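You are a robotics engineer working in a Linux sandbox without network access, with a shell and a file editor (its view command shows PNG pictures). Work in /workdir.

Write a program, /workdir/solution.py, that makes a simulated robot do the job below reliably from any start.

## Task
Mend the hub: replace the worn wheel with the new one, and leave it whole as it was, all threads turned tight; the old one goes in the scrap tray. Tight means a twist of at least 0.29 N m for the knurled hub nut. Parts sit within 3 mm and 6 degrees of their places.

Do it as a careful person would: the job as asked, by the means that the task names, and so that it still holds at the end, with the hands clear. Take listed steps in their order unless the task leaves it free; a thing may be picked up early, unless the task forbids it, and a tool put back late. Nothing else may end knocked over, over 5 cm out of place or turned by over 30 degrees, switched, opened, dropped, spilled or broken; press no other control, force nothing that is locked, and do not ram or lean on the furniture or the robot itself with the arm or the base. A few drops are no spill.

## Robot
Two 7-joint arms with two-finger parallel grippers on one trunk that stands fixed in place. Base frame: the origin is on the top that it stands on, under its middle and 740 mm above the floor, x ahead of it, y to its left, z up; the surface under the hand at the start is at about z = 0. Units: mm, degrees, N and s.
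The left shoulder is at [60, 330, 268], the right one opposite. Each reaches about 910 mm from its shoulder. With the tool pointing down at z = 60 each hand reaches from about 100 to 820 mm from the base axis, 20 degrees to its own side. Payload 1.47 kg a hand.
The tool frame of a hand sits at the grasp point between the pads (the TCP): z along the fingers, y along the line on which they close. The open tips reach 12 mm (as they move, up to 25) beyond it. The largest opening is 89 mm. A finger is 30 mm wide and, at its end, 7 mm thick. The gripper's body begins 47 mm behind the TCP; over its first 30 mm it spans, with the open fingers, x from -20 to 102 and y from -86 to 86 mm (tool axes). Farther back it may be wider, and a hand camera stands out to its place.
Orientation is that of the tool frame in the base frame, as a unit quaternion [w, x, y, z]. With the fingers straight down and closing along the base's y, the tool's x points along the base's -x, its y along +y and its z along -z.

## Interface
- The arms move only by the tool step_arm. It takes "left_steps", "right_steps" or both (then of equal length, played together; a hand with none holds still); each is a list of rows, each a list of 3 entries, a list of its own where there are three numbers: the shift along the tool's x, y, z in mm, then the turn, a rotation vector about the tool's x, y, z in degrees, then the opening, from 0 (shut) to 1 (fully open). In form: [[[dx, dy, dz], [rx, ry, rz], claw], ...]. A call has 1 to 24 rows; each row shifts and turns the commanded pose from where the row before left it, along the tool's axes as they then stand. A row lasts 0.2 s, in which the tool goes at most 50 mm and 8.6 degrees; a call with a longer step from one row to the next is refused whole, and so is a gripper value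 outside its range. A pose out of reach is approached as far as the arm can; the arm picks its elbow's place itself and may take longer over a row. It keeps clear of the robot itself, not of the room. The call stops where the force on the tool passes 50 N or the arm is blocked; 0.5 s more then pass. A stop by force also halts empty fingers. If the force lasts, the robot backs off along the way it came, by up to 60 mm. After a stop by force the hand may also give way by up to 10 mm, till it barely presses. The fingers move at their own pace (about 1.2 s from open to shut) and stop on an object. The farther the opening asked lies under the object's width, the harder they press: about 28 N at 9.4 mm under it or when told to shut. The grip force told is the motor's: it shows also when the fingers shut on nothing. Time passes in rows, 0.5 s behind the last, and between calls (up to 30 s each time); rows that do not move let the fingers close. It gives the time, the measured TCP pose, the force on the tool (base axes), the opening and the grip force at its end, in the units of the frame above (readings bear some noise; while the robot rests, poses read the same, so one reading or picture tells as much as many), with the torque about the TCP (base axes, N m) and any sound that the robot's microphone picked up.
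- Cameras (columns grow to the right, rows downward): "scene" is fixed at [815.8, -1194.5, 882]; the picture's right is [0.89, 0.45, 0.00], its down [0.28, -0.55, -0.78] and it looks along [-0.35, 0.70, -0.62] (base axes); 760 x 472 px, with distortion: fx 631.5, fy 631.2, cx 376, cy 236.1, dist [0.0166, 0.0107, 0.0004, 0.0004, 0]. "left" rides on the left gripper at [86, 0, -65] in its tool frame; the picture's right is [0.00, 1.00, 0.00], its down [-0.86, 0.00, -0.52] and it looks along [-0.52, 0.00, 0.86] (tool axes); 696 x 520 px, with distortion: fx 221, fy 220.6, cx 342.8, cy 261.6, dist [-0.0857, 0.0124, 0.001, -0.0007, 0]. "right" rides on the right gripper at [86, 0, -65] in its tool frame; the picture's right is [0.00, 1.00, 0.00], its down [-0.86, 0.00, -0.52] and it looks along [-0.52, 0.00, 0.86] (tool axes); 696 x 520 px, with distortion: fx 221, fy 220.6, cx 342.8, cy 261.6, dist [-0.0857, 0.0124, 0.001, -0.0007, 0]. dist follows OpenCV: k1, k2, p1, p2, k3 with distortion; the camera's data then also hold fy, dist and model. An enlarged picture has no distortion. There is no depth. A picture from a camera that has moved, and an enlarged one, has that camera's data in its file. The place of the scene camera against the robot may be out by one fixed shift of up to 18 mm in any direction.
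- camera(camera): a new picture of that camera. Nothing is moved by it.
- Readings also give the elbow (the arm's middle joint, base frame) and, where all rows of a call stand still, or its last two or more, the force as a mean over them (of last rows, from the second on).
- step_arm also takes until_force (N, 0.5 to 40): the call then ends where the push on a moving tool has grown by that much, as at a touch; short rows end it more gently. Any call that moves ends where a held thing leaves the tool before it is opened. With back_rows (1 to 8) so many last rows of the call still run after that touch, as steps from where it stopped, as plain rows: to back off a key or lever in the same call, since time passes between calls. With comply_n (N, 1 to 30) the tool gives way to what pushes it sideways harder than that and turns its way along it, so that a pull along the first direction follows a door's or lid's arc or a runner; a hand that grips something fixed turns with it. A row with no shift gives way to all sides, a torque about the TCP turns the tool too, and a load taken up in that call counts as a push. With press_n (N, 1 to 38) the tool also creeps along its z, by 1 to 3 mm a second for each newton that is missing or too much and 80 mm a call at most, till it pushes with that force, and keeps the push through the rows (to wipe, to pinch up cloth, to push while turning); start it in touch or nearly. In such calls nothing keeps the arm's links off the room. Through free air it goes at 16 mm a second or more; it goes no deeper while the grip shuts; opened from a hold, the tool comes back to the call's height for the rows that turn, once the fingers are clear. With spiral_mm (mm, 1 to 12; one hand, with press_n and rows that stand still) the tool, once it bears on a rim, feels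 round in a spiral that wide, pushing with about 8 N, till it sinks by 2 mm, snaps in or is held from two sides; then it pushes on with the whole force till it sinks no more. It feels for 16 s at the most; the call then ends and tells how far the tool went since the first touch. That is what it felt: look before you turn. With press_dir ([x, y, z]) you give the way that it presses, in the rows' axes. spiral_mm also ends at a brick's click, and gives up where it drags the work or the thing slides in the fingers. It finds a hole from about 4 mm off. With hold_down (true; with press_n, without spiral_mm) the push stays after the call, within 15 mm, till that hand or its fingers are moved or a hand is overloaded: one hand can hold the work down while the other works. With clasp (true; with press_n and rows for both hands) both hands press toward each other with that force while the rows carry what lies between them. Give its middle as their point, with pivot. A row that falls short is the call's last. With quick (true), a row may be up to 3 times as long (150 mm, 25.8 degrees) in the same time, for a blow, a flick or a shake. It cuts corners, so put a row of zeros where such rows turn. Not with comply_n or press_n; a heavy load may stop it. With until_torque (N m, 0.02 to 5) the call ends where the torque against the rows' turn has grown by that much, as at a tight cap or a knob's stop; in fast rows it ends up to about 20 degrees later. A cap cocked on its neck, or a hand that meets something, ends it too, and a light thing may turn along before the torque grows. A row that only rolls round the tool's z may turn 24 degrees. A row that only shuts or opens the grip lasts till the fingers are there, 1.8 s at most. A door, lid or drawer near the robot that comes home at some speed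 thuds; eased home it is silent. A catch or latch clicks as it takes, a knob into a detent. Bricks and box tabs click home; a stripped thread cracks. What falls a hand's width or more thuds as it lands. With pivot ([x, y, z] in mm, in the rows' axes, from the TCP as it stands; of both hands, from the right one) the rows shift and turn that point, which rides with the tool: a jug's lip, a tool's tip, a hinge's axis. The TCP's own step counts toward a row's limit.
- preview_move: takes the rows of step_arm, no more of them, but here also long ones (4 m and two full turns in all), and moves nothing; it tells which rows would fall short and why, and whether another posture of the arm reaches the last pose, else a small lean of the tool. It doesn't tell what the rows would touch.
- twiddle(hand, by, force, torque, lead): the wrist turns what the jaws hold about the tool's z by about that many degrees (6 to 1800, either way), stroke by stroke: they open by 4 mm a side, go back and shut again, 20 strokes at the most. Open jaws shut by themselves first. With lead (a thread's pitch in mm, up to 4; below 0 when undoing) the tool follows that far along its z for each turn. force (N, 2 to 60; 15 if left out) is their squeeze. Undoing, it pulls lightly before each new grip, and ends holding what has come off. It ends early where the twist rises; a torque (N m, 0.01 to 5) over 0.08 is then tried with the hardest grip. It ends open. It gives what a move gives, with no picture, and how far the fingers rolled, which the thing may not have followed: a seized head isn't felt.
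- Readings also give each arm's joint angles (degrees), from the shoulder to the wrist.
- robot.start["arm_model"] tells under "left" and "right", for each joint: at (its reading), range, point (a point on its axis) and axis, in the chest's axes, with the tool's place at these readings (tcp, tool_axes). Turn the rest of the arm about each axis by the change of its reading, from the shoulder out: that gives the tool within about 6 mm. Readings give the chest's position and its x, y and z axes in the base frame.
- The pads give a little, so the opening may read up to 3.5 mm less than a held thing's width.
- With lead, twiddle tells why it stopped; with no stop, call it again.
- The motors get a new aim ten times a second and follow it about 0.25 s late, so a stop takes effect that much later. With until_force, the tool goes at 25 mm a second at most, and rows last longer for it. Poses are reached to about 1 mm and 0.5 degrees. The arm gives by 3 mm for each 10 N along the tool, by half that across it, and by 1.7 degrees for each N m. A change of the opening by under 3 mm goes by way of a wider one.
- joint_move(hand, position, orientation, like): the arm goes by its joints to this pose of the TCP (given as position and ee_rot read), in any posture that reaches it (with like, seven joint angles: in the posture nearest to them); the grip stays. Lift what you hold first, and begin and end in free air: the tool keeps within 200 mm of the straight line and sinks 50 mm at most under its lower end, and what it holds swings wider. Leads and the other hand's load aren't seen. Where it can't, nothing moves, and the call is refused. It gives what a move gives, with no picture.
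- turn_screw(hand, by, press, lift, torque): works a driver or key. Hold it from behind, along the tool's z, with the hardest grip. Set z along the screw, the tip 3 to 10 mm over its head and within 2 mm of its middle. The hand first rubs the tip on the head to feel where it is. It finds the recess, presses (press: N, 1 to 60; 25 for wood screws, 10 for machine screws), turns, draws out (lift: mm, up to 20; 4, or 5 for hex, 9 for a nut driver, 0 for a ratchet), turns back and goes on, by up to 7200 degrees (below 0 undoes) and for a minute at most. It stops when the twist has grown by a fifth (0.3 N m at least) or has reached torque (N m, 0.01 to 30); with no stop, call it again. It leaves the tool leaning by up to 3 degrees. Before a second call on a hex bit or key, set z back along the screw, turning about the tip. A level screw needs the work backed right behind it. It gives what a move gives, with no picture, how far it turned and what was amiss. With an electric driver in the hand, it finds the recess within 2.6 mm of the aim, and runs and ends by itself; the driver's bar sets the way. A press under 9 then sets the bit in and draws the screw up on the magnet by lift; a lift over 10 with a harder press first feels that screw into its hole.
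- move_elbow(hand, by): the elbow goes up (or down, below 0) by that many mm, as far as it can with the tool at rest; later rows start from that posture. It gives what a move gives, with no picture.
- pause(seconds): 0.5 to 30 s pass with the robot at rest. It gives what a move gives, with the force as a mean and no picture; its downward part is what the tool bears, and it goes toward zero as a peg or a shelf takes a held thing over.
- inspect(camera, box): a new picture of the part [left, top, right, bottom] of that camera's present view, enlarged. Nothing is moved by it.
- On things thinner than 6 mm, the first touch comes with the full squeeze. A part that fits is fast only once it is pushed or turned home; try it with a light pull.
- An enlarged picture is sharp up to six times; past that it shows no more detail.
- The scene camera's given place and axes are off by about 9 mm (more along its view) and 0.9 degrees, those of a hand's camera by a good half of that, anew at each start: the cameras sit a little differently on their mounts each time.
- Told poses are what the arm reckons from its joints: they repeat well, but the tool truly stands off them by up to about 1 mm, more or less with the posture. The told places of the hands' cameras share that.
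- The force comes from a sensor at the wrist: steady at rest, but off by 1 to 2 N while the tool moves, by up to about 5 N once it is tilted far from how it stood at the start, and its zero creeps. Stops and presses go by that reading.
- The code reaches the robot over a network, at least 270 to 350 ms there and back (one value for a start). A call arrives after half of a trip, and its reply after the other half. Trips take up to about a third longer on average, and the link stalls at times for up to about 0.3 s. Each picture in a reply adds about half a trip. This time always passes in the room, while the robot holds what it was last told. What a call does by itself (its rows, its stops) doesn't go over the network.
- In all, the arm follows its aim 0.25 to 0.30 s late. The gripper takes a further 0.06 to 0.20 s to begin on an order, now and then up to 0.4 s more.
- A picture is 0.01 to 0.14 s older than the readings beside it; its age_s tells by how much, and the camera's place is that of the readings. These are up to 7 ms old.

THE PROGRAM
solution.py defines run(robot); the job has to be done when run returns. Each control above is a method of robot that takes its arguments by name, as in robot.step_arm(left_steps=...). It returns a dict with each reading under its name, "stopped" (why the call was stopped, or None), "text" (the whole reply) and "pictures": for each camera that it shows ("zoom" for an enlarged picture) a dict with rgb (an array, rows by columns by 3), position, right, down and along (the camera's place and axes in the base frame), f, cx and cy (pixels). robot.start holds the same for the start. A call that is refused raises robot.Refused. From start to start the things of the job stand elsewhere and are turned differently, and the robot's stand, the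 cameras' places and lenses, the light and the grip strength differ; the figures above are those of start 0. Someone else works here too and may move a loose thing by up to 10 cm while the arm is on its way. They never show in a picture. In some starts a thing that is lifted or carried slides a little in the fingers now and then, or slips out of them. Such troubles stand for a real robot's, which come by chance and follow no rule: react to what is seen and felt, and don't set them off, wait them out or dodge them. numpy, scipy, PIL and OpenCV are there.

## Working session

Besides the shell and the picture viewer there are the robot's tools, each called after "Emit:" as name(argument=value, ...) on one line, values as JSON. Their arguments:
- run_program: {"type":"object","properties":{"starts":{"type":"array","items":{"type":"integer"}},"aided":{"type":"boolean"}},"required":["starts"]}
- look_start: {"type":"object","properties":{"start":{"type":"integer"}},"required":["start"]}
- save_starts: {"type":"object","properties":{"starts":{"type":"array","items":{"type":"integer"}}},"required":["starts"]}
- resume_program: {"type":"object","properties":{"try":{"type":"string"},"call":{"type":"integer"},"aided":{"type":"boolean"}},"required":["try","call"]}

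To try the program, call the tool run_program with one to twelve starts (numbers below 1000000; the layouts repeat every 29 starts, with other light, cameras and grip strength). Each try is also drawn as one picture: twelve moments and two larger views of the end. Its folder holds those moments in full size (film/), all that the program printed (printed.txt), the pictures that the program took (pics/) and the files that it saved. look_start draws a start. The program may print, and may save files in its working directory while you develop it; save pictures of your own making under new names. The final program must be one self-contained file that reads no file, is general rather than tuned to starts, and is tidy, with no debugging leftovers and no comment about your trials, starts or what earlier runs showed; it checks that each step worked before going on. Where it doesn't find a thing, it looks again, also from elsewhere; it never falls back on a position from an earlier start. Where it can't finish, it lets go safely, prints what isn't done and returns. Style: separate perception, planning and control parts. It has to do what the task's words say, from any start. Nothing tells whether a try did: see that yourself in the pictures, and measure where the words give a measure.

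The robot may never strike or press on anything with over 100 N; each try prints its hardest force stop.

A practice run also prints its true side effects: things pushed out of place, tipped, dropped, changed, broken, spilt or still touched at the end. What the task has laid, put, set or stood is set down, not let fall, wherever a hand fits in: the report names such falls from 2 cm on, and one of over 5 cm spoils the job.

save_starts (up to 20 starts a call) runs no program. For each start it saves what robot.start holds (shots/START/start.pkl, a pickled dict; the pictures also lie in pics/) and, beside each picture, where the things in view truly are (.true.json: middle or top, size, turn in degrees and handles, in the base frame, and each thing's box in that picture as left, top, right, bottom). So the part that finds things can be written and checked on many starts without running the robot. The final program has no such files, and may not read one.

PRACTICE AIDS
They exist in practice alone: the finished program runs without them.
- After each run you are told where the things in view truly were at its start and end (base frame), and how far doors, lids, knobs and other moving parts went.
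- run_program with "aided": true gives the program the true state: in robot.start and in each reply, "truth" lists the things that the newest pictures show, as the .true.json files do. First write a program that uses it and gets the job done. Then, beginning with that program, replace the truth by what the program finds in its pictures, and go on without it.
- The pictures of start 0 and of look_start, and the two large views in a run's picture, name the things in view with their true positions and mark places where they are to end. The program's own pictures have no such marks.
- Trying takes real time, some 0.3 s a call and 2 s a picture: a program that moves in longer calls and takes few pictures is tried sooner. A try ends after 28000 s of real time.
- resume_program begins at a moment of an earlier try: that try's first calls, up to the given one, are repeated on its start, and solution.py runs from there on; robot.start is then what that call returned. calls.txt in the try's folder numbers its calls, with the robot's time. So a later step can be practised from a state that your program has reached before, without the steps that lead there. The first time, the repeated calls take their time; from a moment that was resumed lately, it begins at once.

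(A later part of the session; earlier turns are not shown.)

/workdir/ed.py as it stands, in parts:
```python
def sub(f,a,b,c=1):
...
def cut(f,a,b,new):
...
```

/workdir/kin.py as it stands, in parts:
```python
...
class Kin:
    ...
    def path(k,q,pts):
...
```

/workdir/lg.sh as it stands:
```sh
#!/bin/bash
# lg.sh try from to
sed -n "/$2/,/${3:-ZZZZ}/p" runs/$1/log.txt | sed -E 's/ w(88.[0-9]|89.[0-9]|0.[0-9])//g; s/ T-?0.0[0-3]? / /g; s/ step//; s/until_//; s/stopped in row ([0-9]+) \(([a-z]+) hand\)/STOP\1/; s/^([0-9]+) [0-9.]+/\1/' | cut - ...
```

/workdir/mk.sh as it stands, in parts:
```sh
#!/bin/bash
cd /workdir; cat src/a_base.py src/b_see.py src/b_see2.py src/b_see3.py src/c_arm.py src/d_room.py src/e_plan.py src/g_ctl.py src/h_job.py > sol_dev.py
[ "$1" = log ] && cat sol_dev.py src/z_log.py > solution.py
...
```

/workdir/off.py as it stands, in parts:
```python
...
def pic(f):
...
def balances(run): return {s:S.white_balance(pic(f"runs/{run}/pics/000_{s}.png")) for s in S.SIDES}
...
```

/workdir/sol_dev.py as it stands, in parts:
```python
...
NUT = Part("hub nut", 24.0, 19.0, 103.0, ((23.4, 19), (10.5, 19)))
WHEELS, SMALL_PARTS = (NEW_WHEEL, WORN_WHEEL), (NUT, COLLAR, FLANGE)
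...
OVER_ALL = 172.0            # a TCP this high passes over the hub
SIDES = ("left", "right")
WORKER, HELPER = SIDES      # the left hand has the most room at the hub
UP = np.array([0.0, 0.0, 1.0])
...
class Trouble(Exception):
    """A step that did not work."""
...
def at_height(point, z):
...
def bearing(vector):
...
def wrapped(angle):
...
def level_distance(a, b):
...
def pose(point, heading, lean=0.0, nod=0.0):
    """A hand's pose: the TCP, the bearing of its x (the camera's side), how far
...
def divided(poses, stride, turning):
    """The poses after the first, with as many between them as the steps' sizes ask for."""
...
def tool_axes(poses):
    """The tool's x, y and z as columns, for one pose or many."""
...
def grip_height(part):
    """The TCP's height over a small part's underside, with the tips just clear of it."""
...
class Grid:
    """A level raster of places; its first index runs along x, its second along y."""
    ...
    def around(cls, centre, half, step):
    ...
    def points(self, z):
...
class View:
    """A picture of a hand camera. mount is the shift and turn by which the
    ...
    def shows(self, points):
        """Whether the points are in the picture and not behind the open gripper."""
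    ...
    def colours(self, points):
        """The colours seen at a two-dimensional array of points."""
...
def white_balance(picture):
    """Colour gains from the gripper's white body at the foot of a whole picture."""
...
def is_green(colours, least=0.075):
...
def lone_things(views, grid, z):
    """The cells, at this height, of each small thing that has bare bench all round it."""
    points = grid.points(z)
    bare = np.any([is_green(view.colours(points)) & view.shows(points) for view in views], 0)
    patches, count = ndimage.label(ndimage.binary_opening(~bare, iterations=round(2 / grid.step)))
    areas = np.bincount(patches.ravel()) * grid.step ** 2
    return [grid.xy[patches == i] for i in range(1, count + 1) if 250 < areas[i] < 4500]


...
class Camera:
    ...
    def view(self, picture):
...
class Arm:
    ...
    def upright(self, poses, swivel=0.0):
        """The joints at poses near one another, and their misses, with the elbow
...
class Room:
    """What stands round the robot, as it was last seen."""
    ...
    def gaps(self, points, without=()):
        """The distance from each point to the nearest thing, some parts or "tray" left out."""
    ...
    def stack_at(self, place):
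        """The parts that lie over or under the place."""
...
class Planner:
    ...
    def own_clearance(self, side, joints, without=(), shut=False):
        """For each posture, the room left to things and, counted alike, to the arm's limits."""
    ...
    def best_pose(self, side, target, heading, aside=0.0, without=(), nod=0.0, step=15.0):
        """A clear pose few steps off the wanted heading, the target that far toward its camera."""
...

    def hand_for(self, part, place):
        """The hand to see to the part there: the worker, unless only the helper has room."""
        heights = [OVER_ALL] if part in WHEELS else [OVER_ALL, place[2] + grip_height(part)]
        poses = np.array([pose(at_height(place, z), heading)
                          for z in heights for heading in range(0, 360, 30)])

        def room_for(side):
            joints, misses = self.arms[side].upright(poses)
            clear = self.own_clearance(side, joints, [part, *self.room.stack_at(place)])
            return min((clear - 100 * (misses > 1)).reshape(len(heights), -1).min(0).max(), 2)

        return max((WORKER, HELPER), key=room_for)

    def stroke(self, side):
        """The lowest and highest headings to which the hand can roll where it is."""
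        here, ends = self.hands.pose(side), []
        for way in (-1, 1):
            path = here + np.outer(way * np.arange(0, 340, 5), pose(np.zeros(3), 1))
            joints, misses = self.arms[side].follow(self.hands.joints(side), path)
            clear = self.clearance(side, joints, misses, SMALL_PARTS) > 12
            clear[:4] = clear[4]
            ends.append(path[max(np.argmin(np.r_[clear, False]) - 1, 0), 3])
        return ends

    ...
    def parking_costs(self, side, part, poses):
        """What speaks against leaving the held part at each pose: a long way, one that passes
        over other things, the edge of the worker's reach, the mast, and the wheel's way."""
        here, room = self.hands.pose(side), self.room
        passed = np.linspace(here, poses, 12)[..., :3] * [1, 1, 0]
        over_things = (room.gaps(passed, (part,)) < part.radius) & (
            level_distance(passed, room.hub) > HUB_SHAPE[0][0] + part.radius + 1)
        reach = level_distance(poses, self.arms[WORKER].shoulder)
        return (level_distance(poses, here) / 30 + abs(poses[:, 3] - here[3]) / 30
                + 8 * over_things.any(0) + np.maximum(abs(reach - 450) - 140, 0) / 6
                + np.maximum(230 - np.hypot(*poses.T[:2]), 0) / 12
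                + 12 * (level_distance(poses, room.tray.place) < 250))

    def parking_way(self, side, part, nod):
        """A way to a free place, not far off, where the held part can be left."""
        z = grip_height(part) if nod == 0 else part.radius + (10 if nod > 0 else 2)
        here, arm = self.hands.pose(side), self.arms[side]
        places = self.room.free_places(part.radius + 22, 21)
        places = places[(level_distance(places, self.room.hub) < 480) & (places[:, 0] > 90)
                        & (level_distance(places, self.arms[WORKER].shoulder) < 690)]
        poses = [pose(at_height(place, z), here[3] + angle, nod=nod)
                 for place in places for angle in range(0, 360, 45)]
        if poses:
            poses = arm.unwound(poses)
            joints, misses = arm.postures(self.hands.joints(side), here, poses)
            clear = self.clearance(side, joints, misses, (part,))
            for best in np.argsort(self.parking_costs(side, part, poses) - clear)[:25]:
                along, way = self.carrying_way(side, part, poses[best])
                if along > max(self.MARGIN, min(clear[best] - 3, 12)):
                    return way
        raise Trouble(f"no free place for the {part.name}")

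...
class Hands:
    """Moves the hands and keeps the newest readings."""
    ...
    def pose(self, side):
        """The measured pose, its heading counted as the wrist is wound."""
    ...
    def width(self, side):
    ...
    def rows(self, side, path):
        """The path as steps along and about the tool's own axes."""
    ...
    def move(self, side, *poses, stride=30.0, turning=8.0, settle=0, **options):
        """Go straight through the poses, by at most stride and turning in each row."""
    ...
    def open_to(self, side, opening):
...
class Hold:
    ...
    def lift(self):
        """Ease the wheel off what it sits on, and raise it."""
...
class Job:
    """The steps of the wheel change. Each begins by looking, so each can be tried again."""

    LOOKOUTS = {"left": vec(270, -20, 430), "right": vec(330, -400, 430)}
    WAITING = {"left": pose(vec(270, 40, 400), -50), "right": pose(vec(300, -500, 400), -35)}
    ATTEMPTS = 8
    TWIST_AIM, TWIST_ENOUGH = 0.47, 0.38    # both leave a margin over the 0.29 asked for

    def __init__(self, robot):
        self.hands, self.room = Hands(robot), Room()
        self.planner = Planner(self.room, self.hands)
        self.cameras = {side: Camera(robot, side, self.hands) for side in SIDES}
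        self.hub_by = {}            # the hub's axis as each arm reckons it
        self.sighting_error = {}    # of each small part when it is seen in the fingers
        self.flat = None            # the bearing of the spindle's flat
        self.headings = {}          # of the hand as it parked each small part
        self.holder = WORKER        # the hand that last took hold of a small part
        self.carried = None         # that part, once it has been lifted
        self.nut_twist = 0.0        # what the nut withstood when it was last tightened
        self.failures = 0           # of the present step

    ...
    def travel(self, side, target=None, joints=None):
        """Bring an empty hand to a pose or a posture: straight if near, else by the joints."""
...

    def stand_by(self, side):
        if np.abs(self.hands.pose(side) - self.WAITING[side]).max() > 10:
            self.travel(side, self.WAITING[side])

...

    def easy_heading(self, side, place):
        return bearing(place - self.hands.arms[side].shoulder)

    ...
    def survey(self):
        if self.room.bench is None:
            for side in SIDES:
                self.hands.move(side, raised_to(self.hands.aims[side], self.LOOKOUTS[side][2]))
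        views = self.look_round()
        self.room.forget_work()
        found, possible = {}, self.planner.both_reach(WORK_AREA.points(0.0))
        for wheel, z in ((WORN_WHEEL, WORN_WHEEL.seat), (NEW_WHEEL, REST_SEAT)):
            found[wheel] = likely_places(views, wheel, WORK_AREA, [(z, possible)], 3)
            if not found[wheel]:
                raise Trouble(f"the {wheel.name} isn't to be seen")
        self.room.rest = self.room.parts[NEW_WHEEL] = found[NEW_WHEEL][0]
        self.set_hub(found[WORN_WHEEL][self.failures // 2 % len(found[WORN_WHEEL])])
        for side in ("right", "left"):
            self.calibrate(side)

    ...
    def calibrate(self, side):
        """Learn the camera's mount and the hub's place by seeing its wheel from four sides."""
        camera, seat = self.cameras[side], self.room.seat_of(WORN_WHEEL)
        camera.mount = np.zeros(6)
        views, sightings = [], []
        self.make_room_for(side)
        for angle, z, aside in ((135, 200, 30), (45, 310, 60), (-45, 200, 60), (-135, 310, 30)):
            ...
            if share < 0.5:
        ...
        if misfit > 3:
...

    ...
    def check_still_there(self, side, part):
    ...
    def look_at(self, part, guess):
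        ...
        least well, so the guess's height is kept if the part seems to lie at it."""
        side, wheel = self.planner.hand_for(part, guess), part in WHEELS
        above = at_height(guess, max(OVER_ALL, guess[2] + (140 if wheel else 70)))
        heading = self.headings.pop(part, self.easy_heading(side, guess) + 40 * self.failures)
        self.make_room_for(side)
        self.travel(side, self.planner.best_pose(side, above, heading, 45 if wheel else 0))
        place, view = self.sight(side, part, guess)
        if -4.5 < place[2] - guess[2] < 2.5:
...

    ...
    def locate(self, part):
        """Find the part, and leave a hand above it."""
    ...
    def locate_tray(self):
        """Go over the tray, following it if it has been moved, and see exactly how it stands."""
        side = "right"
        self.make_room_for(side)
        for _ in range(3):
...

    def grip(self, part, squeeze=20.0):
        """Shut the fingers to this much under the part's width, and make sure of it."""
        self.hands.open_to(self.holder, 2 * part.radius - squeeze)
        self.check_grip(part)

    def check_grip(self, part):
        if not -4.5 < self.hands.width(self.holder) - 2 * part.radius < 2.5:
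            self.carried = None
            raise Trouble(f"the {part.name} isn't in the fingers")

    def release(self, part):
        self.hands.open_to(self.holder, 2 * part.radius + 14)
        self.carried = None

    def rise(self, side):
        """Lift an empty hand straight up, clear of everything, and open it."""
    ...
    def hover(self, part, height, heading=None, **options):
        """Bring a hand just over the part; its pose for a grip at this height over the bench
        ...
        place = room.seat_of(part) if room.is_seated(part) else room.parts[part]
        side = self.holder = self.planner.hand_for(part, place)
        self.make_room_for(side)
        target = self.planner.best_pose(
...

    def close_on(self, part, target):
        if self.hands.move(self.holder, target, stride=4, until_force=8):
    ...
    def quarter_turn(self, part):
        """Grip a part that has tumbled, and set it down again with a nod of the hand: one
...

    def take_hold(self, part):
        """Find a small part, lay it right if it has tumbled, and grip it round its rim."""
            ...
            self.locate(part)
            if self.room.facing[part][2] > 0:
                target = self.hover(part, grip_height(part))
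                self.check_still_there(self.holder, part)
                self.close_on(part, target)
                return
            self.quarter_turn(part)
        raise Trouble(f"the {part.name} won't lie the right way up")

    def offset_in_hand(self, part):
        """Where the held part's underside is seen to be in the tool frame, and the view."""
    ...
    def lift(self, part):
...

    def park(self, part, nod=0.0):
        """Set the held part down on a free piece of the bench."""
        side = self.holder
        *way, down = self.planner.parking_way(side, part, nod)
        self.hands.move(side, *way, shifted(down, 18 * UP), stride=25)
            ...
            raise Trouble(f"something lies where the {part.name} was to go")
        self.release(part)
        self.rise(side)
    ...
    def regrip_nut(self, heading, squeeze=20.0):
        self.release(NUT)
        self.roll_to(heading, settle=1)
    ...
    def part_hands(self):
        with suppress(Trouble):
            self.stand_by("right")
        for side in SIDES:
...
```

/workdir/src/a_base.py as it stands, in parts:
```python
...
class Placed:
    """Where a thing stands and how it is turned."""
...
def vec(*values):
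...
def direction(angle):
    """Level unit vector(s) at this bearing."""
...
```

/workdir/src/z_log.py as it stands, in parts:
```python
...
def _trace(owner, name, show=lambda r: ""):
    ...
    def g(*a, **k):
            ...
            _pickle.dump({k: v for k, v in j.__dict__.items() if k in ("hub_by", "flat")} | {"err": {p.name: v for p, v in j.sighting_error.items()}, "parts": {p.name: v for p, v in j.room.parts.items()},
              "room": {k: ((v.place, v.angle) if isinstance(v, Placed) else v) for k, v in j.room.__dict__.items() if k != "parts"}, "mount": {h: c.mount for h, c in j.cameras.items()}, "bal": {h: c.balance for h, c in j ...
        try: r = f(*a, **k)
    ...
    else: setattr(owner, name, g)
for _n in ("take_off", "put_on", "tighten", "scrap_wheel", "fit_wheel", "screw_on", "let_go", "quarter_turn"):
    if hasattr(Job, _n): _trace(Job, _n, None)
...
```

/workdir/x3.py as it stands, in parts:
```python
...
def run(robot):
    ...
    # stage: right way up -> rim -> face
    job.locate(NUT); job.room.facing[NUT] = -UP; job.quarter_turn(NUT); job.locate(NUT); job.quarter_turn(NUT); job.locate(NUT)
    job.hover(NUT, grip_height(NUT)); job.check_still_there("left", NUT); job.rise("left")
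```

View /workdir/my/m.png

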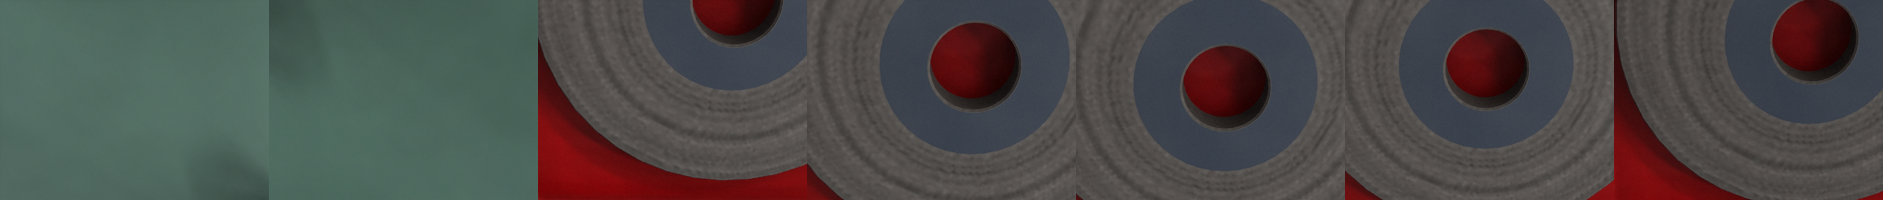

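```bash
cd /workdir && python3 - <<'E'
from off import *
run="033_start48"
fs=[f for f in sorted(glob.glob(f"runs/{run}/pics/*.png")) if "zoom" not in f]; print([os.path.basename(f) for f in fs])
b=balances("032_start48")
def V(fs): return [S.View(pic(f),b[f.split("_")[-1][:-4]]) for f in fs]
g=S.Grid.around(S.vec(120,-140,0),450,2)
ims=[]
for vs in (V(fs[-8:-6]),V(fs[-6:])):
    print([(c.mean(0).round(),len(c)*4) for c in S.lone_things(vs,g,24)])
    pts=g.points(24); ims.append(np.any([S.is_green(v.colours(pts))&v.shows(pts) for v in vs],0))
Image.fromarray(np.hstack(ims)).save("my/m.png")
E
```

```text
['377_left.png', '378_right.png', '381_left.png', '383_left.png', '385_left.png', '388_right.png', '390_right.png', '392_right.png', '399_left.png', '402_left.png', '412_left.png', '414_left.png', '416_left.png', '418_right.png', '420_right.png', '422_right.png']
[(array([-51., 243.]), 560), (array([ 129., -233.]), 764)]
[(array([-152.,  288.]), 1744)]
```

View /workdir/my/m.png

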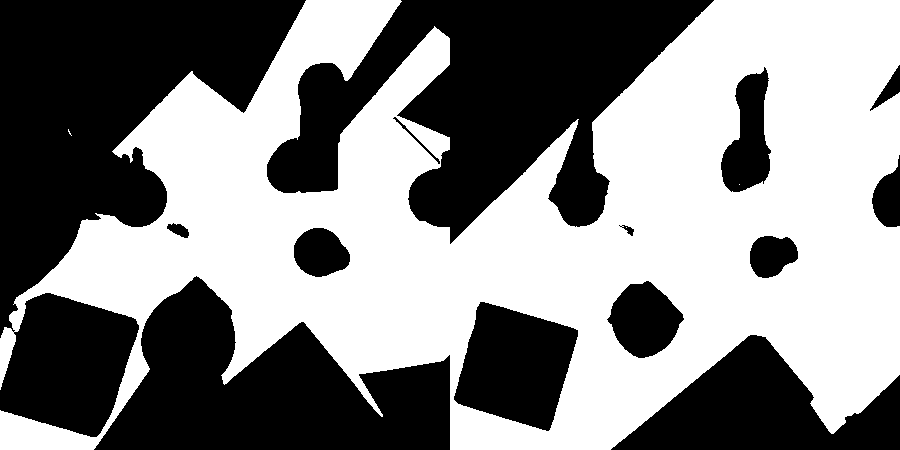

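```bash
cd /workdir && sed -n 12,30p runs/033_start48/log.txt | cut -c1-160; python3 - <<'E'
from off import *
r=S.Room(); r.hub=S.vec(308,-202,0); r.rest=S.vec(178,62,56); r.wall=(S.direction(45.),531); r.leaflet=S.Placed(S.vec(468,-130,0),40); r.tray=S.Placed(S.vec(399,-460,0),-15)
print(r.gaps(S.vec(129,-233,0)))
d=pic("runs/033_start48/pics/377_left.png"); print(S.white_balance(d))
E
```

```text
17 702.7 join l[150.1 -80.3 220.1] h-137.5 F[0.6 -0.1 0.2] T0.01 w88.7 
18 704.8 join l[119.9 -139.1 171.5] h-142.6 F[-0.1 -0.1 -0.4] T0.0 w88.7 
  -> fit_rings  [ 119.9 -150.    -8.9] 0.00
20 708.4 join l[224.4 -80.9 220.1] h-151.5 F[0.4 0.1 -0.1] T0.0 w88.7 
21 710.4 join l[185.4 -113.5 249.7] h-157.7 F[0.3 0.1 -0.4] T-0.01 w88.7 
23 714.0 join l[225. 0.3 320.4] h-79.3 F[0.2 -0.4 0. ] T0.01 w88.7 
24 716.5 join l[64.1 -96.9 249.3] h-37.6 F[0.2 0. -0.1] T0.01 w88.7 
  -> likely_places hub nut [array([ 372., -418.,   17.]), array([ 388., -434.,    0.]), array([-192.,   72.,    0.]), array([-146.,   62.,    0.])]
26 721.4 join l[150.4 0.2 319.6] h-46.7 F[-0.1 -0.1 -0.5] T0.01 w88.7 
27 722.9 join l[270.3 40.2 400.2] h-49.9 F[-0.2 -0.1 -0.4] T0.0 w88.7 
28 724.8 join r[372.1 -418.2 171.5] h-15.6 F[0. 0.1 0. ] T0.01 w88.7 
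  -> fit_rings  [ 361.8 -406.9   13.4] 0.31
30 726.9 step r[387.9 -434.1 172. ] h-17.5 F[-0.3 -0.3 -0.4] T0.0 w88.7 
  -> fit_rings  [ 401.4 -444.   -12.5] 0.27
32 729.6 join r[299.9 -500.3 399.6] h-34.9 F[0. -0.3 -0.2] T0.01 w88.7 
33 734.1 join l[270.4 -20.8 429.9] h-170.0 F[0. -0.1 -0.1] T0.0 w88.7 
35 737.3 join l[270.3 -20.6 429.6] h-90.1 F[0.3 -0.6 0.2] T0.01 w88.7 
37 740.7 join l[270.3 -20.6 430. ] h-0.1 F[0.1 -0.2 0.2] T0.0 w88.7 
39 745.4 join r[329.9 -400. 430.5] h-170.0 F[0.1 -0.3 -0.1] T0.01 w88.7 
103.66452598127131
[0.99722222 1.00560224 0.99722222]
```

```bash
cd /workdir && grep -n "make_room_for\|stand_by" src/*.py && cat > e7.py <<'E'
from ed import *
cut("h_job.py", "    def stand_by(self", "    def easy_heading", '''    def stand_by(self, side, turned_away=False):
        waiting = self.TURNED_AWAY if turned_away else self.WAITING[side]
        if np.abs(self.hands.pose(side) - waiting).max() > 10:
            self.travel(side, waiting)

    def make_room_for(self, side, place):
        """Take the other arm out of the way of this hand's work at the place."""
        by_helper = level_distance(place, self.hands.arms[HELPER].shoulder) < 220
        self.stand_by(HELPER if side == WORKER else WORKER, side == WORKER and by_helper)

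''')
sub("h_job.py", "    ATTEMPTS = 8\n", "    TURNED_AWAY = pose(vec(0, -700, 420), -100)     # the helper, its shoulder out of the way\n    ATTEMPTS = 8\n")
sub("h_job.py", '''        views, sightings = [], []
        self.make_room_for(side)''', '''        views, sightings = [], []
        self.make_room_for(side, seat)''')
sub("h_job.py", '''* self.failures)
        self.make_room_for(side)''', '''* self.failures)
        self.make_room_for(side, guess)''')
sub("h_job.py", '''hand_for(part, guess)
        self.make_room_for(side)''', '''hand_for(part, guess)
        self.make_room_for(side, guess)''')
sub("h_job.py", '''        side = "right"
        self.make_room_for(side)''', '''        side = HELPER
        self.stand_by(WORKER)''')
sub("h_job.py", '''hand_for(part, place)
        self.make_room_for(side)''', '''hand_for(part, place)
        self.make_room_for(side, place)''')
sub("h_job.py", 'for side in ("right", "left"):', 'for side in (HELPER, WORKER):')
sub("h_job.py", 'self.stand_by("right")', 'self.stand_by(HELPER)')
sub("b_see2.py", '''    bare = np.any([is_green(view.colours(points)) & view.shows(points) for view in views], 0)
    patches, count = ndimage.label(ndimage.binary_opening(~bare, iterations=round(2 / grid.step)))
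''', '''    solid = sum(view.shows(points) * (1 - 3 * is_green(view.colours(points))) for view in views) > 0
    patches, count = ndimage.label(ndimage.binary_opening(solid, iterations=round(2 / grid.step)))
''')
E
python3 e7.py && ./mk.sh; cat sol_dev.py src/z_log.py x3.py > solution.py
```

```text
src/h_job.py:43:    def stand_by(self, side):
src/h_job.py:47:    def make_room_for(self, side):
src/h_job.py:48:        self.stand_by(SIDES[side == "left"])
src/h_job.py:97:        self.make_room_for(side)
src/h_job.py:132:        self.make_room_for(side)
src/h_job.py:145:        self.make_room_for(side)
src/h_job.py:188:        self.make_room_for(side)
src/h_job.py:243:        self.make_room_for(side)
src/h_job.py:475:            self.stand_by("right")
src/h_job.py:477:            self.stand_by(side)
unused local is_face_down {'view', 'part', 'place'}
```

Emit:
resume_program(try="032_start48", call=328, aided=true)

```text
start 48: the program crashed; ended at 731 s after 31 calls; force stops 0; side effects: none; picture: runs/034_start48/film.png
truly, at the start (base frame, mm): new wheel middle [178.0, 62.0, 63.0], turned -47.0 degrees; outer flange middle [308.0, -202.0, 86.0], turned -45.0 degrees; keyed collar middle [308.0, -202.0, 98.0], turned -45.0 degrees; knurled hub nut middle [308.0, -202.0, 113.0], turned -45.0 degrees; worn wheel middle [308.0, -202.0, 73.0], turned -45.0 degrees; scrap top [403.0, -461.0, 4.0], turned -16.0 degrees; leaflet middle [537.0, -73.0, 133.0], turned -50.0 degrees; scrap tray middle [403.0, -461.0, 13.0], turned -16.0 degrees; wheel rest middle [178.0, 62.0, 33.0], turned -47.0 degrees
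truly, at the end (base frame, mm): new wheel middle [308.0, -202.0, 73.0], turned -47.0 degrees; outer flange middle [307.0, -202.0, 86.0], turned -46.0 degrees; keyed collar middle [307.0, -202.0, 98.0], turned -44.0 degrees; knurled hub nut middle [128.0, -235.0, 24.0], turned -120.0 degrees; worn wheel middle [396.0, -445.0, 11.0], turned -45.0 degrees; scrap top [403.0, -462.0, 4.0], turned -16.0 degrees; wheel rest middle [178.0, 62.0, 33.0], turned -47.0 degrees; leaflet middle [537.0, -73.0, 133.0], turned -50.0 degrees
Traceback (most recent call last):
  File "solution.py", line 1907, in run
    job.take_hold(NUT); job.lift(NUT); job.park(NUT)
    ~~~~~~~~~~~~~^^^^^
  File "solution.py", line 1548, in take_hold
    self.quarter_turn(part)
    ~~~~~~~~~~~~~~~~~^^^^^^
  File "solution.py", line 1876, in g
    _pickle.dump({k: v for k, v in j.__dict__.items() if k in ("hub_by", "flat")} | {"err": {p.name: v for p, v in j.sighting_error.items()}, "parts": {p.name: v for p, v in j.room.parts.items()},
    ~~~~~~~~~~~~^^^^^^^^^^^^^^^^^^^^^^^^^^^^^^^^^^^^^^^^^^^^^^^^^^^^^^^^^^^^^^^^^^^^^^^^^^^^^^^^^^^^^^^^^^^^^^^^^^^^^^^^^^^^^^^^^^^^^^^^^^^^^^^^^^^^^^^^^^^^^^^^^^^^^^^^^^^^^^^^^^^^^^^^^^^^^^^^^^^^
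_pickle.PicklingError: Can't pickle <class '<run_path>.Part'>: import of module '<run_path>' failed
```

```bash
cd /workdir && ./lg.sh 034_start48 find_standing ZZZZ 170 | head -90
```

```text
  -> find_standing hub nut (array([ 127.2, -234.8,    0. ]), array([ 0.9, -0.5, -0. ]))
  -> locate hub nut [ 127.2 -234.8    0. ]
== quarter_turn hub nut
```

```bash
cd /workdir && sed -i 's/if k != "parts"}/if k not in ("parts", "facing")}/' src/z_log.py && cat sol_dev.py src/z_log.py x3.py > solution.py
```

```text
(no output)
```

Emit:
resume_program(try="032_start48", call=328, aided=true)

```text
start 48: the program crashed; ended at 732 s after 31 calls; force stops 0; side effects: none; picture: runs/035_start48/film.png
truly, at the start (base frame, mm): new wheel middle [178.0, 62.0, 63.0], turned -47.0 degrees; outer flange middle [308.0, -202.0, 86.0], turned -45.0 degrees; keyed collar middle [308.0, -202.0, 98.0], turned -45.0 degrees; knurled hub nut middle [308.0, -202.0, 113.0], turned -45.0 degrees; worn wheel middle [308.0, -202.0, 73.0], turned -45.0 degrees; scrap top [403.0, -461.0, 4.0], turned -16.0 degrees; leaflet middle [537.0, -73.0, 133.0], turned -50.0 degrees; scrap tray middle [403.0, -461.0, 13.0], turned -16.0 degrees; wheel rest middle [178.0, 62.0, 33.0], turned -47.0 degrees
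truly, at the end (base frame, mm): new wheel middle [308.0, -202.0, 73.0], turned -47.0 degrees; outer flange middle [307.0, -202.0, 86.0], turned -46.0 degrees; keyed collar middle [307.0, -202.0, 98.0], turned -44.0 degrees; knurled hub nut middle [128.0, -235.0, 24.0], turned -120.0 degrees; worn wheel middle [396.0, -445.0, 11.0], turned -45.0 degrees; scrap top [403.0, -462.0, 4.0], turned -16.0 degrees; wheel rest middle [178.0, 62.0, 33.0], turned -47.0 degrees; leaflet middle [537.0, -73.0, 133.0], turned -50.0 degrees
Traceback (most recent call last):
  File "solution.py", line 1907, in run
    job.take_hold(NUT); job.lift(NUT); job.park(NUT)
    ~~~~~~~~~~~~~^^^^^
  File "solution.py", line 1548, in take_hold
    self.quarter_turn(part)
    ~~~~~~~~~~~~~~~~~^^^^^^
  File "solution.py", line 1878, in g
    try: r = f(*a, **k)
             ~^^^^^^^^^
  File "solution.py", line 1532, in quarter_turn
    target = self.hover(part, height, bearing(facing), step=180)
  File "solution.py", line 1511, in hover
    target = self.planner.best_pose(
  File "solution.py", line 849, in best_pose
    raise Trouble(f"no room for the {side} hand there")
<run_path>.Trouble: no room for the left hand there
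```

```bash
cd /workdir && ./lg.sh 035_start48 find_standing ZZZZ 150 | head -100
```

```text
  -> find_standing hub nut (array([ 127.3, -234.9,    0. ]), array([ 0.9, -0.5, -0. ]))
  -> locate hub nut [ 127.3 -234.9    0. ]
== quarter_turn hub nut
  !! quarter_turn hub nut no room for the left hand there
```

```bash
cd /workdir && cat > e8.py <<'E'
from ed import *
cut("h_job.py", "    def grip(self", "    def rise(self", '''    def grip(self, part, squeeze=20.0):
        """Shut the fingers to this much under the part's span, and make sure of it."""
        self.hands.open_to(self.holder, self.span - squeeze)
        self.check_grip(part)

    def check_grip(self, part):
        if not -4.5 < self.hands.width(self.holder) - self.span < 2.5:
            self.carried = None
            raise Trouble(f"the {part.name} isn't in the fingers")

    def release(self):
        self.hands.open_to(self.holder, self.span + 14)
        self.carried = None

''')
sub("h_job.py", "self.release(part)", "self.release()", 0)
sub("h_job.py", "self.release(NUT)", "self.release()", 0)
sub("h_job.py", '''        self.carried = None         # that part''', '''        self.span = None            # that part's width between the fingers
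        self.carried = None         # that part''')
cut("h_job.py", "    def close_on(self", "    def take_hold", '''    def close_on(self, part, target, by_faces=False):
        if self.hands.move(self.holder, target, stride=4, until_force=8):
            raise Trouble(f"the fingers met something at the {part.name}")
        self.span = part.height if by_faces else 2 * part.radius
        self.grip(part)

    def stand_up(self, part):
        """Bring a part that lies on its face on to its rim, by a nod of the hand."""
        self.close_on(part, self.hover(part, grip_height(part) + 4, nod=23))
        self.lift(part)
        self.park(part, part.radius + 2, nod=-63)
        self.room.facing[part] = direction(self.headings[part])

    def lay_down(self, part):
        """Tip a part that stands on its rim on to its underside. Where the hand
        has no room for the grip that this takes, only stand the part in the open."""
        facing, height = bearing(self.room.facing[part]), grip_height(part) + part.radius - 12
        target = self.hover(part, height, facing, step=90)
        off = round(wrapped(facing - target[3]))
        self.close_on(part, target, by_faces=abs(off) == 90)
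        self.lift(part)
        if off:
            self.park(part, height)
            self.room.facing[part] = direction(self.headings[part] + off)
        else:
            self.park(part, part.radius + 2, nod=-55)
            self.room.facing[part] = UP

''')
sub("h_job.py", '''            if self.room.facing[part][2] > 0:
                target = self.hover(part, grip_height(part))
                self.check_still_there(self.holder, part)
                self.close_on(part, target)
                return
            self.quarter_turn(part)
''', '''            if self.room.facing[part][2] < 0:
                self.stand_up(part)
            elif self.room.facing[part][2] == 0:
                self.lay_down(part)
            else:
                target = self.hover(part, grip_height(part))
                self.check_still_there(self.holder, part)
                self.close_on(part, target)
                return
''')
sub("h_job.py", '''def park(self, part, nod=0.0):
        """Set the held part down on a free piece of the bench."""''', '''def park(self, part, height=None, nod=0.0):
        """Set the held part down on a free piece of the bench, the TCP at about this height."""''')
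sub("h_job.py", "parking_way(side, part, nod)", "parking_way(side, part, height or grip_height(part), nod)")
sub("e_plan.py", "parking_way(self, side, part, nod)", "parking_way(self, side, part, z, nod)")
sub("e_plan.py", "        z = grip_height(part) if nod == 0 else part.radius + (10 if nod > 0 else 2)\n", "")
sub("z_log.py", '"quarter_turn"', '"stand_up", "lay_down"')
E
python3 e8.py && ./mk.sh; sed -i 's/job.quarter_turn(NUT); job.locate(NUT); job.quarter_turn(NUT)/job.stand_up(NUT); job.locate(NUT); job.lay_down(NUT)/' x3.py; cat sol_dev.py src/z_log.py x3.py > solution.py
```

```text
unused local is_face_down {'view', 'place', 'part'}
```

Emit:
resume_program(try="032_start48", call=328, aided=true)

```text
start 48: the program crashed; ended at 732 s after 32 calls; force stops 0; side effects: none; picture: runs/036_start48/film.png
truly, at the start (base frame, mm): new wheel middle [178.0, 62.0, 63.0], turned -47.0 degrees; outer flange middle [308.0, -202.0, 86.0], turned -45.0 degrees; keyed collar middle [308.0, -202.0, 98.0], turned -45.0 degrees; knurled hub nut middle [308.0, -202.0, 113.0], turned -45.0 degrees; worn wheel middle [308.0, -202.0, 73.0], turned -45.0 degrees; scrap top [403.0, -461.0, 4.0], turned -16.0 degrees; leaflet middle [537.0, -73.0, 133.0], turned -50.0 degrees; scrap tray middle [403.0, -461.0, 13.0], turned -16.0 degrees; wheel rest middle [178.0, 62.0, 33.0], turned -47.0 degrees
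truly, at the end (base frame, mm): new wheel middle [308.0, -202.0, 73.0], turned -47.0 degrees; outer flange middle [307.0, -202.0, 86.0], turned -46.0 degrees; keyed collar middle [307.0, -202.0, 98.0], turned -44.0 degrees; knurled hub nut middle [128.0, -235.0, 24.0], turned -120.0 degrees; worn wheel middle [396.0, -445.0, 11.0], turned -45.0 degrees; scrap top [403.0, -462.0, 4.0], turned -16.0 degrees; wheel rest middle [178.0, 62.0, 33.0], turned -47.0 degrees; leaflet middle [537.0, -73.0, 133.0], turned -50.0 degrees
Traceback (most recent call last):
  File "solution.py", line 1115, in swing
    reply = self.note(self.robot.joint_move(
                      ~~~~~~~~~~~~~~~~~~~~~^
  File "solution.py", line 1863, in call
    r = getattr(s.r, name)(**kw)
Refused: it found no way there; nothing moved

The above exception was the direct cause of the following exception:

Traceback (most recent call last):
  File "solution.py", line 1918, in run
    job.take_hold(NUT); job.lift(NUT); job.park(NUT)
    ~~~~~~~~~~~~~^^^^^
  File "solution.py", line 1554, in take_hold
    self.lay_down(part)
    ~~~~~~~~~~~~~^^^^^^
  File "solution.py", line 1889, in g
    try: r = f(*a, **k)
             ~^^^^^^^^^
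  File "solution.py", line 1536, in lay_down
    target = self.hover(part, height, facing, step=90)
  File "solution.py", line 1514, in hover
    self.travel(side, raised_to(target, OVER_ALL))
    ~~~~~~~~~~~^^^^^^^^^^^^^^^^^^^^^^^^^^^^^^^^^^^
  File "solution.py", line 1305, in travel
    self.hands.swing(side, posture)
    ~~~~~~~~~~~~~~~~^^^^^^^^^^^^^^^
  File "solution.py", line 1119, in swing
    raise Trouble(str(refusal)) from refusal
<run_path>.Trouble: it found no way there; nothing moved
```

```bash
cd /workdir && ./lg.sh 036_start48 find_standing ZZZZ 130 | grep -v " join " | head -120
```

```text
  -> find_standing hub nut (array([ 127.3, -234.8,    0. ]), array([ 0.9, -0.5, -0. ]))
  -> locate hub nut [ 127.3 -234.8    0. ]
== lay_down hub nut
  !! lay_down hub nut it found no way there; nothing moved
```

```bash
cd /workdir && tail -9 runs/036_start48/log.txt | cut -c1-120; tail -2 runs/036_start48/calls.txt; tail -1 runs/036_start48/joints.txt; cat > x4.py <<'E'

def run(robot):
    np.set_printoptions(precision=1, suppress=True, linewidth=220)
    h = Hands(robot); s = "left"
    for xy in ((127, -235), (137, -220), (147, -205)):
      for hd in (61, -29, -119):
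        path = divided([h.aims[s], pose(vec(*xy, 172), hd), pose(vec(*xy, 37), hd)], 30, 20)
        r = robot.preview_move(left_steps=h.rows(s, path[:24]))
        print(xy, hd, len(path), r["text"][:260].replace("\n", " "))
E
cat sol_dev.py x4.py > solution.py
```

```text
26 720.0 step r[386.1 -434.7 171.9] h-17.9 F[-0.3 -0.3 -0.3] T0.0 w88.7 
  -> fit_rings  [ 398.1 -442.   -13.2] 0.23
28 722.6 join r[300.2 -500. 399.6] h-34.9 F[-0.3 -0.4 -0.1] T0.01 w88.7 
29 728.7 join r[-0.6 -699.7 419.6] h-100.1 F[0.2 0. -0.1] T0.0 w88.7 
30 730.5 join l[118.5 -148.9 172.3] h-83.0 F[-0.3 -0.1 0.5] T-0.01 w88.7 
  -> find_standing hub nut (array([ 127.3, -234.8,    0. ]), array([ 0.9, -0.5, -0. ]))
  -> locate hub nut [ 127.3 -234.8    0. ]
== lay_down hub nut
  !! lay_down hub nut it found no way there; nothing moved
358 730.5 s joint_move
359 730.9 s inspect
30 73.0 6.3 10.3 119.0 -1.3 55.3 0.9 -96.0 -17.3 -2.6 102.9 -0.6 94.3 1.5
```

Emit:
resume_program(try="036_start48", call=358)

```text
start 48: the program ran to its end; ended at 734 s after 9 calls; force stops 0; side effects: none; picture: runs/037_start48/film.png
truly, at the start (base frame, mm): new wheel middle [178.0, 62.0, 63.0], turned -47.0 degrees; outer flange middle [308.0, -202.0, 86.0], turned -45.0 degrees; keyed collar middle [308.0, -202.0, 98.0], turned -45.0 degrees; knurled hub nut middle [308.0, -202.0, 113.0], turned -45.0 degrees; worn wheel middle [308.0, -202.0, 73.0], turned -45.0 degrees; scrap top [403.0, -461.0, 4.0], turned -16.0 degrees; leaflet middle [537.0, -73.0, 133.0], turned -50.0 degrees; scrap tray middle [403.0, -461.0, 13.0], turned -16.0 degrees; wheel rest middle [178.0, 62.0, 33.0], turned -47.0 degrees
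truly, at the end (base frame, mm): new wheel middle [308.0, -202.0, 73.0], turned -47.0 degrees; outer flange middle [307.0, -202.0, 86.0], turned -46.0 degrees; keyed collar middle [307.0, -202.0, 98.0], turned -44.0 degrees; knurled hub nut middle [128.0, -235.0, 24.0], turned -120.0 degrees; worn wheel middle [396.0, -445.0, 11.0], turned -45.0 degrees; scrap top [403.0, -462.0, 4.0], turned -16.0 degrees; wheel rest middle [178.0, 62.0, 33.0], turned -47.0 degrees; leaflet middle [537.0, -73.0, 133.0], turned -50.0 degrees
(127, -235) 61 13 left hand would fall short: row 4, 5, 6, 7, 8, 9, 10, 11, 12, 13 (row 4: the arm would meet the other arm; short by 6.0 mm and 10.0 degrees; no clear posture reaches the last pose from here; it does with the tool turned by [-14.0, -4.0, 0.0] degrees about the 
(127, -235) -29 8 left hand would fall short: row 2, 3, 4, 5, 6, 7, 8 (row 2: the arm would meet the other arm; short by 13.0 mm and 8.0 degrees; no clear posture reaches the last pose from here)
(127, -235) -119 8 left hand would fall short: row 1, 2, 3, 4, 5, 6, 7, 8 (row 1: the arm would meet the other arm; short by 14.0 mm and 6.0 degrees; no clear posture reaches the last pose from here; it does with the tool turned by [-26.0, 15.0, 0.0] degrees about the base axes)
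(137, -220) 61 13 left hand would fall short: row 5, 6, 7, 8, 9, 10, 11, 12, 13 (row 5: the arm would meet the other arm; short by 10.0 mm and 20.0 degrees; another posture of the arm reaches the last pose)
(137, -220) -29 8 left hand would fall short: row 3, 4, 5, 6, 7, 8 (row 3: the arm would meet the other arm; short by 26.0 mm and 19.0 degrees; no clear posture reaches the last pose from here; it does with the tool turned by [-13.0, 7.0, 0.0] degrees about the base axes)
(137, -220) -119 8 left hand would fall short: row 1, 2, 3, 4, 5, 6, 7, 8 (row 1: the arm would meet the other arm; short by 8.0 mm and 4.0 degrees; no clear posture reaches the last pose from here; it does with the tool turned by [-29.0, -8.0, 0.0] degrees about the base axes)
(147, -205) 61 13 left hand would fall short: row 6, 7, 8, 9, 10, 11, 12, 13 (row 6: the arm would meet the other arm; short by 9.0 mm and 20.0 degrees; another posture of the arm reaches the last pose)
(147, -205) -29 8 left hand would fall short: row 3, 4, 5, 6, 7, 8 (row 3: the arm would meet the other arm; short by 14.0 mm and 12.0 degrees; no clear posture reaches the last pose from here; it does with the tool turned by [-14.0, -4.0, 0.0] degrees about the base axes)
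(147, -205) -119 8 left hand would fall short: row 2, 3, 4, 5, 6, 7, 8 (row 2: the arm would meet the other arm; short by 23.0 mm and 13.0 degrees; no clear posture reaches the last pose from here; it does with the tool turned by [-13.0, 7.0, 0.0] degrees about the base axes)
```

```bash
cd /workdir && cat > e9.py <<'E'
from ed import *
sub("h_job.py", "pose(vec(0, -700, 420), -100)     #", "pose(vec(-210, -720, 420), -125)  #")
sub("e_plan.py", '''        over other things, the edge of the worker's reach, the mast, and the wheel's way."""''', '''        over other things, the edge of the worker's reach, the robot's body, and the wheel's way."""''')
sub("e_plan.py", '''                + 12 * (level_distance(poses, room.tray.place) < 250))''', '''                + np.maximum(270 - level_distance(poses, self.arms[HELPER].shoulder), 0) / 8
                + 12 * (level_distance(poses, room.tray.place) < 250))''')
E
python3 e9.py && ./mk.sh; cat sol_dev.py src/z_log.py x3.py > solution.py
```

```text
unused local is_face_down {'view', 'part', 'place'}
```

Emit:
resume_program(try="032_start48", call=328, aided=true)

```text
start 48: the program crashed; ended at 733 s after 31 calls; force stops 0; side effects: none; picture: runs/038_start48/film.png
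truly, at the start (base frame, mm): new wheel middle [178.0, 62.0, 63.0], turned -47.0 degrees; outer flange middle [308.0, -202.0, 86.0], turned -45.0 degrees; keyed collar middle [308.0, -202.0, 98.0], turned -45.0 degrees; knurled hub nut middle [308.0, -202.0, 113.0], turned -45.0 degrees; worn wheel middle [308.0, -202.0, 73.0], turned -45.0 degrees; scrap top [403.0, -461.0, 4.0], turned -16.0 degrees; leaflet middle [537.0, -73.0, 133.0], turned -50.0 degrees; scrap tray middle [403.0, -461.0, 13.0], turned -16.0 degrees; wheel rest middle [178.0, 62.0, 33.0], turned -47.0 degrees
truly, at the end (base frame, mm): new wheel middle [308.0, -202.0, 73.0], turned -47.0 degrees; outer flange middle [307.0, -202.0, 86.0], turned -46.0 degrees; keyed collar middle [307.0, -202.0, 98.0], turned -44.0 degrees; knurled hub nut middle [128.0, -235.0, 24.0], turned -120.0 degrees; worn wheel middle [396.0, -445.0, 11.0], turned -45.0 degrees; scrap top [403.0, -462.0, 4.0], turned -16.0 degrees; wheel rest middle [178.0, 62.0, 33.0], turned -47.0 degrees; leaflet middle [537.0, -73.0, 133.0], turned -50.0 degrees
Traceback (most recent call last):
  File "solution.py", line 1919, in run
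    job.take_hold(NUT); job.lift(NUT); job.park(NUT)
    ~~~~~~~~~~~~~^^^^^
  File "solution.py", line 1555, in take_hold
    self.lay_down(part)
    ~~~~~~~~~~~~~^^^^^^
  File "solution.py", line 1890, in g
    try: r = f(*a, **k)
             ~^^^^^^^^^
  File "solution.py", line 1537, in lay_down
    target = self.hover(part, height, facing, step=90)
  File "solution.py", line 1512, in hover
    target = self.planner.best_pose(
  File "solution.py", line 849, in best_pose
    raise Trouble(f"no room for the {side} hand there")
<run_path>.Trouble: no room for the left hand there
```

```bash
cd /workdir && ./lg.sh 038_start48 find_standing ZZZZ 110 | grep -v " join " | head -120
```

```text
  -> find_standing hub nut (array([ 127. , -234.9,    0. ]), array([ 0.9, -0.5, -0. ]))
  -> locate hub nut [ 127.  -234.9    0. ]
== lay_down hub nut
  !! lay_down hub nut no room for the left hand there
```

```bash
cd /workdir && cat > e10.py <<'E'
from ed import *
cut("e_plan.py", "    def hand_for(self", "    def stroke(self", '''    def room_at(self, side, part, place):
        """The most clearance that an upright hand can have over the part there, and at it."""
        heights = [OVER_ALL] if part in WHEELS else [OVER_ALL, place[2] + grip_height(part)]
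        poses = np.array([pose(at_height(place, z), heading)
                          for z in heights for heading in range(0, 360, 30)])
        joints, misses = self.arms[side].upright(poses)
        clear = self.own_clearance(side, joints, [part, *self.room.stack_at(place)])
        return (clear - 100 * (misses > 1)).reshape(len(heights), -1).min(0).max()

    def hand_for(self, part, place):
        """The hand to see to the part there: the worker, unless only the helper has room."""
        return max((WORKER, HELPER), key=lambda side: min(self.room_at(side, part, place), 2))

    def is_cramped(self, part, place):
        """Whether a small part lies on the bench where no upright hand gets at it."""
        return place[2] < 5 and (level_distance(place, self.arms[HELPER].shoulder) < 160
                                 or all(self.room_at(side, part, place) < 2 for side in SIDES))

''')
cut("h_job.py", "    def stand_up(self", "    def offset_in_hand", '''    def rearrange(self, part):
        """With a tilted hand, take up a part that has tumbled or is hard to get at, and leave
        it in the open. Where the grip allows, a nod gives a tumbled part a quarter turn on
        the way: from its face on to its rim, or from its rim on to its underside."""
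        facing = self.room.facing[part]
        if facing[2]:
            target = self.hover(part, grip_height(part) + 4, nod=23)
        else:
            target = self.hover(part, part.radius + 13, bearing(facing), nod=23, step=90)
        in_hand = facing @ tool_axes(target)
        self.close_on(part, target, by_faces=abs(in_hand[1]) > 0.5)
        self.lift(part)
        if facing[2] < 0:
            down = self.park(part, part.radius + 2, nod=-63)
        elif in_hand[0] > 0.5:
            down = self.park(part, 30, nod=-35)
        else:
            down = self.park(part, target[2], nod=23)
        facing = tool_axes(down) @ in_hand
        self.room.facing[part] = UP if facing[2] > 0.5 else direction(bearing(facing))

    def take_hold(self, part):
        """Find a small part, lay it right if need be, and grip it round its rim."""
        for _ in range(5):
            place = self.locate(part)
            if self.room.facing[part][2] > 0 and not self.planner.is_cramped(part, place):
                target = self.hover(part, grip_height(part))
                self.check_still_there(self.holder, part)
                self.close_on(part, target)
                return
            self.rearrange(part)
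        raise Trouble(f"the {part.name} won't lie right")

''')
sub("h_job.py", '''        self.release()
        self.rise(side)

    def take_off''', '''        self.release()
        self.rise(side)
        return down

    def take_off''')
sub("h_job.py", '''"""Set the held part down on a free piece of the bench, the TCP at about this height."""''', '''"""Set the held part down on a free piece of the bench; the hand's pose as it did."""''')
sub("h_job.py", '''        self.travel(side, self.planner.best_pose(side, above, heading, 45 if wheel else 0))
''', '''        aside = 45 if wheel else -50 * self.planner.is_cramped(part, guess)
        self.travel(side, self.planner.best_pose(side, above, heading, aside))
''')
sub("z_log.py", '"stand_up", "lay_down"', '"rearrange"')
E
python3 e10.py && ./mk.sh; sed -i 's/job.stand_up(NUT)/job.rearrange(NUT)/; s/job.lay_down(NUT)/job.rearrange(NUT)/' x3.py; cat sol_dev.py src/z_log.py x3.py > solution.py
```

```text
unused local is_face_down {'part', 'view', 'place'}
```

Emit:
resume_program(try="032_start48", call=328, aided=true)

```text
start 48: the program crashed; ended at 784 s after 51 calls; force stops 0; side effects: none; picture: runs/039_start48/film.png
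truly, at the start (base frame, mm): new wheel middle [178.0, 62.0, 63.0], turned -47.0 degrees; outer flange middle [308.0, -202.0, 86.0], turned -45.0 degrees; keyed collar middle [308.0, -202.0, 98.0], turned -45.0 degrees; knurled hub nut middle [308.0, -202.0, 113.0], turned -45.0 degrees; worn wheel middle [308.0, -202.0, 73.0], turned -45.0 degrees; scrap top [403.0, -461.0, 4.0], turned -16.0 degrees; leaflet middle [537.0, -73.0, 133.0], turned -50.0 degrees; scrap tray middle [403.0, -461.0, 13.0], turned -16.0 degrees; wheel rest middle [178.0, 62.0, 33.0], turned -47.0 degrees
truly, at the end (base frame, mm): new wheel middle [308.0, -202.0, 73.0], turned -47.0 degrees; outer flange middle [307.0, -202.0, 86.0], turned -46.0 degrees; keyed collar middle [307.0, -202.0, 98.0], turned -44.0 degrees; knurled hub nut middle [372.0, -64.0, 10.0], turned -25.0 degrees; worn wheel middle [396.0, -445.0, 11.0], turned -45.0 degrees; scrap top [403.0, -462.0, 4.0], turned -16.0 degrees; leaflet middle [537.0, -73.0, 133.0], turned -51.0 degrees; wheel rest middle [178.0, 62.0, 33.0], turned -47.0 degrees; scrap tray middle [403.0, -462.0, 13.0], turned -16.0 degrees
Traceback (most recent call last):
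  File "solution.py", line 1922, in run
    job.take_hold(NUT); job.lift(NUT); job.park(NUT)
    ~~~~~~~~~~~~~^^^^^
  File "solution.py", line 1562, in take_hold
    self.rearrange(part)
    ~~~~~~~~~~~~~~^^^^^^
  File "solution.py", line 1893, in g
    try: r = f(*a, **k)
             ~^^^^^^^^^
  File "solution.py", line 1543, in rearrange
    self.lift(part)
    ~~~~~~~~~^^^^^^
  File "solution.py", line 1587, in lift
    self.hands.move(side, clear, stride=5 if level_distance(here, self.room.hub) < 15 else 15)
    ~~~~~~~~~~~~~~~^^^^^^^^^^^^^^^^^^^^^^^^^^^^^^^^^^^^^^^^^^^^^^^^^^^^^^^^^^^^^^^^^^^^^^^^^^^
  File "solution.py", line 1096, in move
    return self.play({side: path + path[-1:] * settle}, **options)
           ~~~~~~~~~^^^^^^^^^^^^^^^^^^^^^^^^^^^^^^^^^^^^^^^^^^^^^^
  File "solution.py", line 1089, in play
    raise Trouble(reply["stopped"])
<run_path>.Trouble: stopped in row 8 (left hand): the held thing left the tool; the commanded pose is now the measured one
```

```bash
cd /workdir && ./lg.sh 039_start48 find_standing ZZZZ 110 | grep -v " join " | head -120
```

```text
  -> find_standing hub nut (array([ 127.2, -234.6,    0. ]), array([ 0.9, -0.5, -0. ]))
  -> locate hub nut [ 127.2 -234.6    0. ]
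== rearrange hub nut
34 l[127.5 -234.8 63.5] h60.3 F[0.3 -0.3 0.2] w66.1 
35 l[127.4 -234.5 36.6] h60.3 F[0.4 -0.2 0.3] w66.1 {'force': 8} 
36 l[127.4 -234.1 36.1] h60.3 F[0.5 -0.1 0.3] T-0.04 w18.8 
     truth knurled hub nut [128, -235, 138, -120, 90]
37 l[127. -234.8 151. ] h60.3 F[0.3 -0.1 -1.4] w18.8 
     truth knurled hub nut [313, -73, 42, -75, 90]
38 l[312.2 -73.6 55.2] h105.2 F[0.4 -0.7 -1.7] w18.8 
     truth knurled hub nut [313, -73, 31, -75, 90]
39 l[311.9 -73.3 43.2] h105.4 F[1.1 -0.1 -1.3] T-0.08 w18.8 {'force': 10} 
     truth knurled hub nut [313, -73, 23, -75, 90]
40 l[311.9 -73.2 36.1] h105.4 F[0.6 -0.6 -1.1] T-0.04 w18.8 {'force': 4.0} 
41 l[312.1 -73.4 35.1] h105.4 F[0.5 -0.4 0.5] T-0.06 w32.8 
42 l[311.9 -72. 171.3] h105.4 F[0.4 -0.4 -0.5] w32.8 
43 l[312. -72.8 171.8] h105.4 F[0.6 -0.4 -0.3] T-0.04 
  -> find_standing hub nut (array([311.9, -73.8,   0. ]), array([ 1. ,  0.3, -0. ]))
  -> locate hub nut [311.9 -73.8   0. ]
== rearrange hub nut
48 l[312.5 -74. 64.4] h105.3 F[0.8 -0.5 -0.1] T-0.05 w65.5 
49 l[311.8 -74.5 37.4] h105.3 F[0.5 -0.3 0.3] T-0.05 w65.5 {'force': 8} 
50 l[311.7 -74.4 37.5] h105.3 F[0.6 -0.3 0.1] T-0.05 w18.8 
     truth knurled hub nut [372, -64, 10, -25, 180]
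51 l[312.4 -73.4 152. ] h105.3 F[0.4 -0.4 -0.4] T-0.04 STOP8: the held thing left the tool; the commanded pose
  !! rearrange hub nut STOP8: the held thing left the tool; the commanded pose is now the measured one
```

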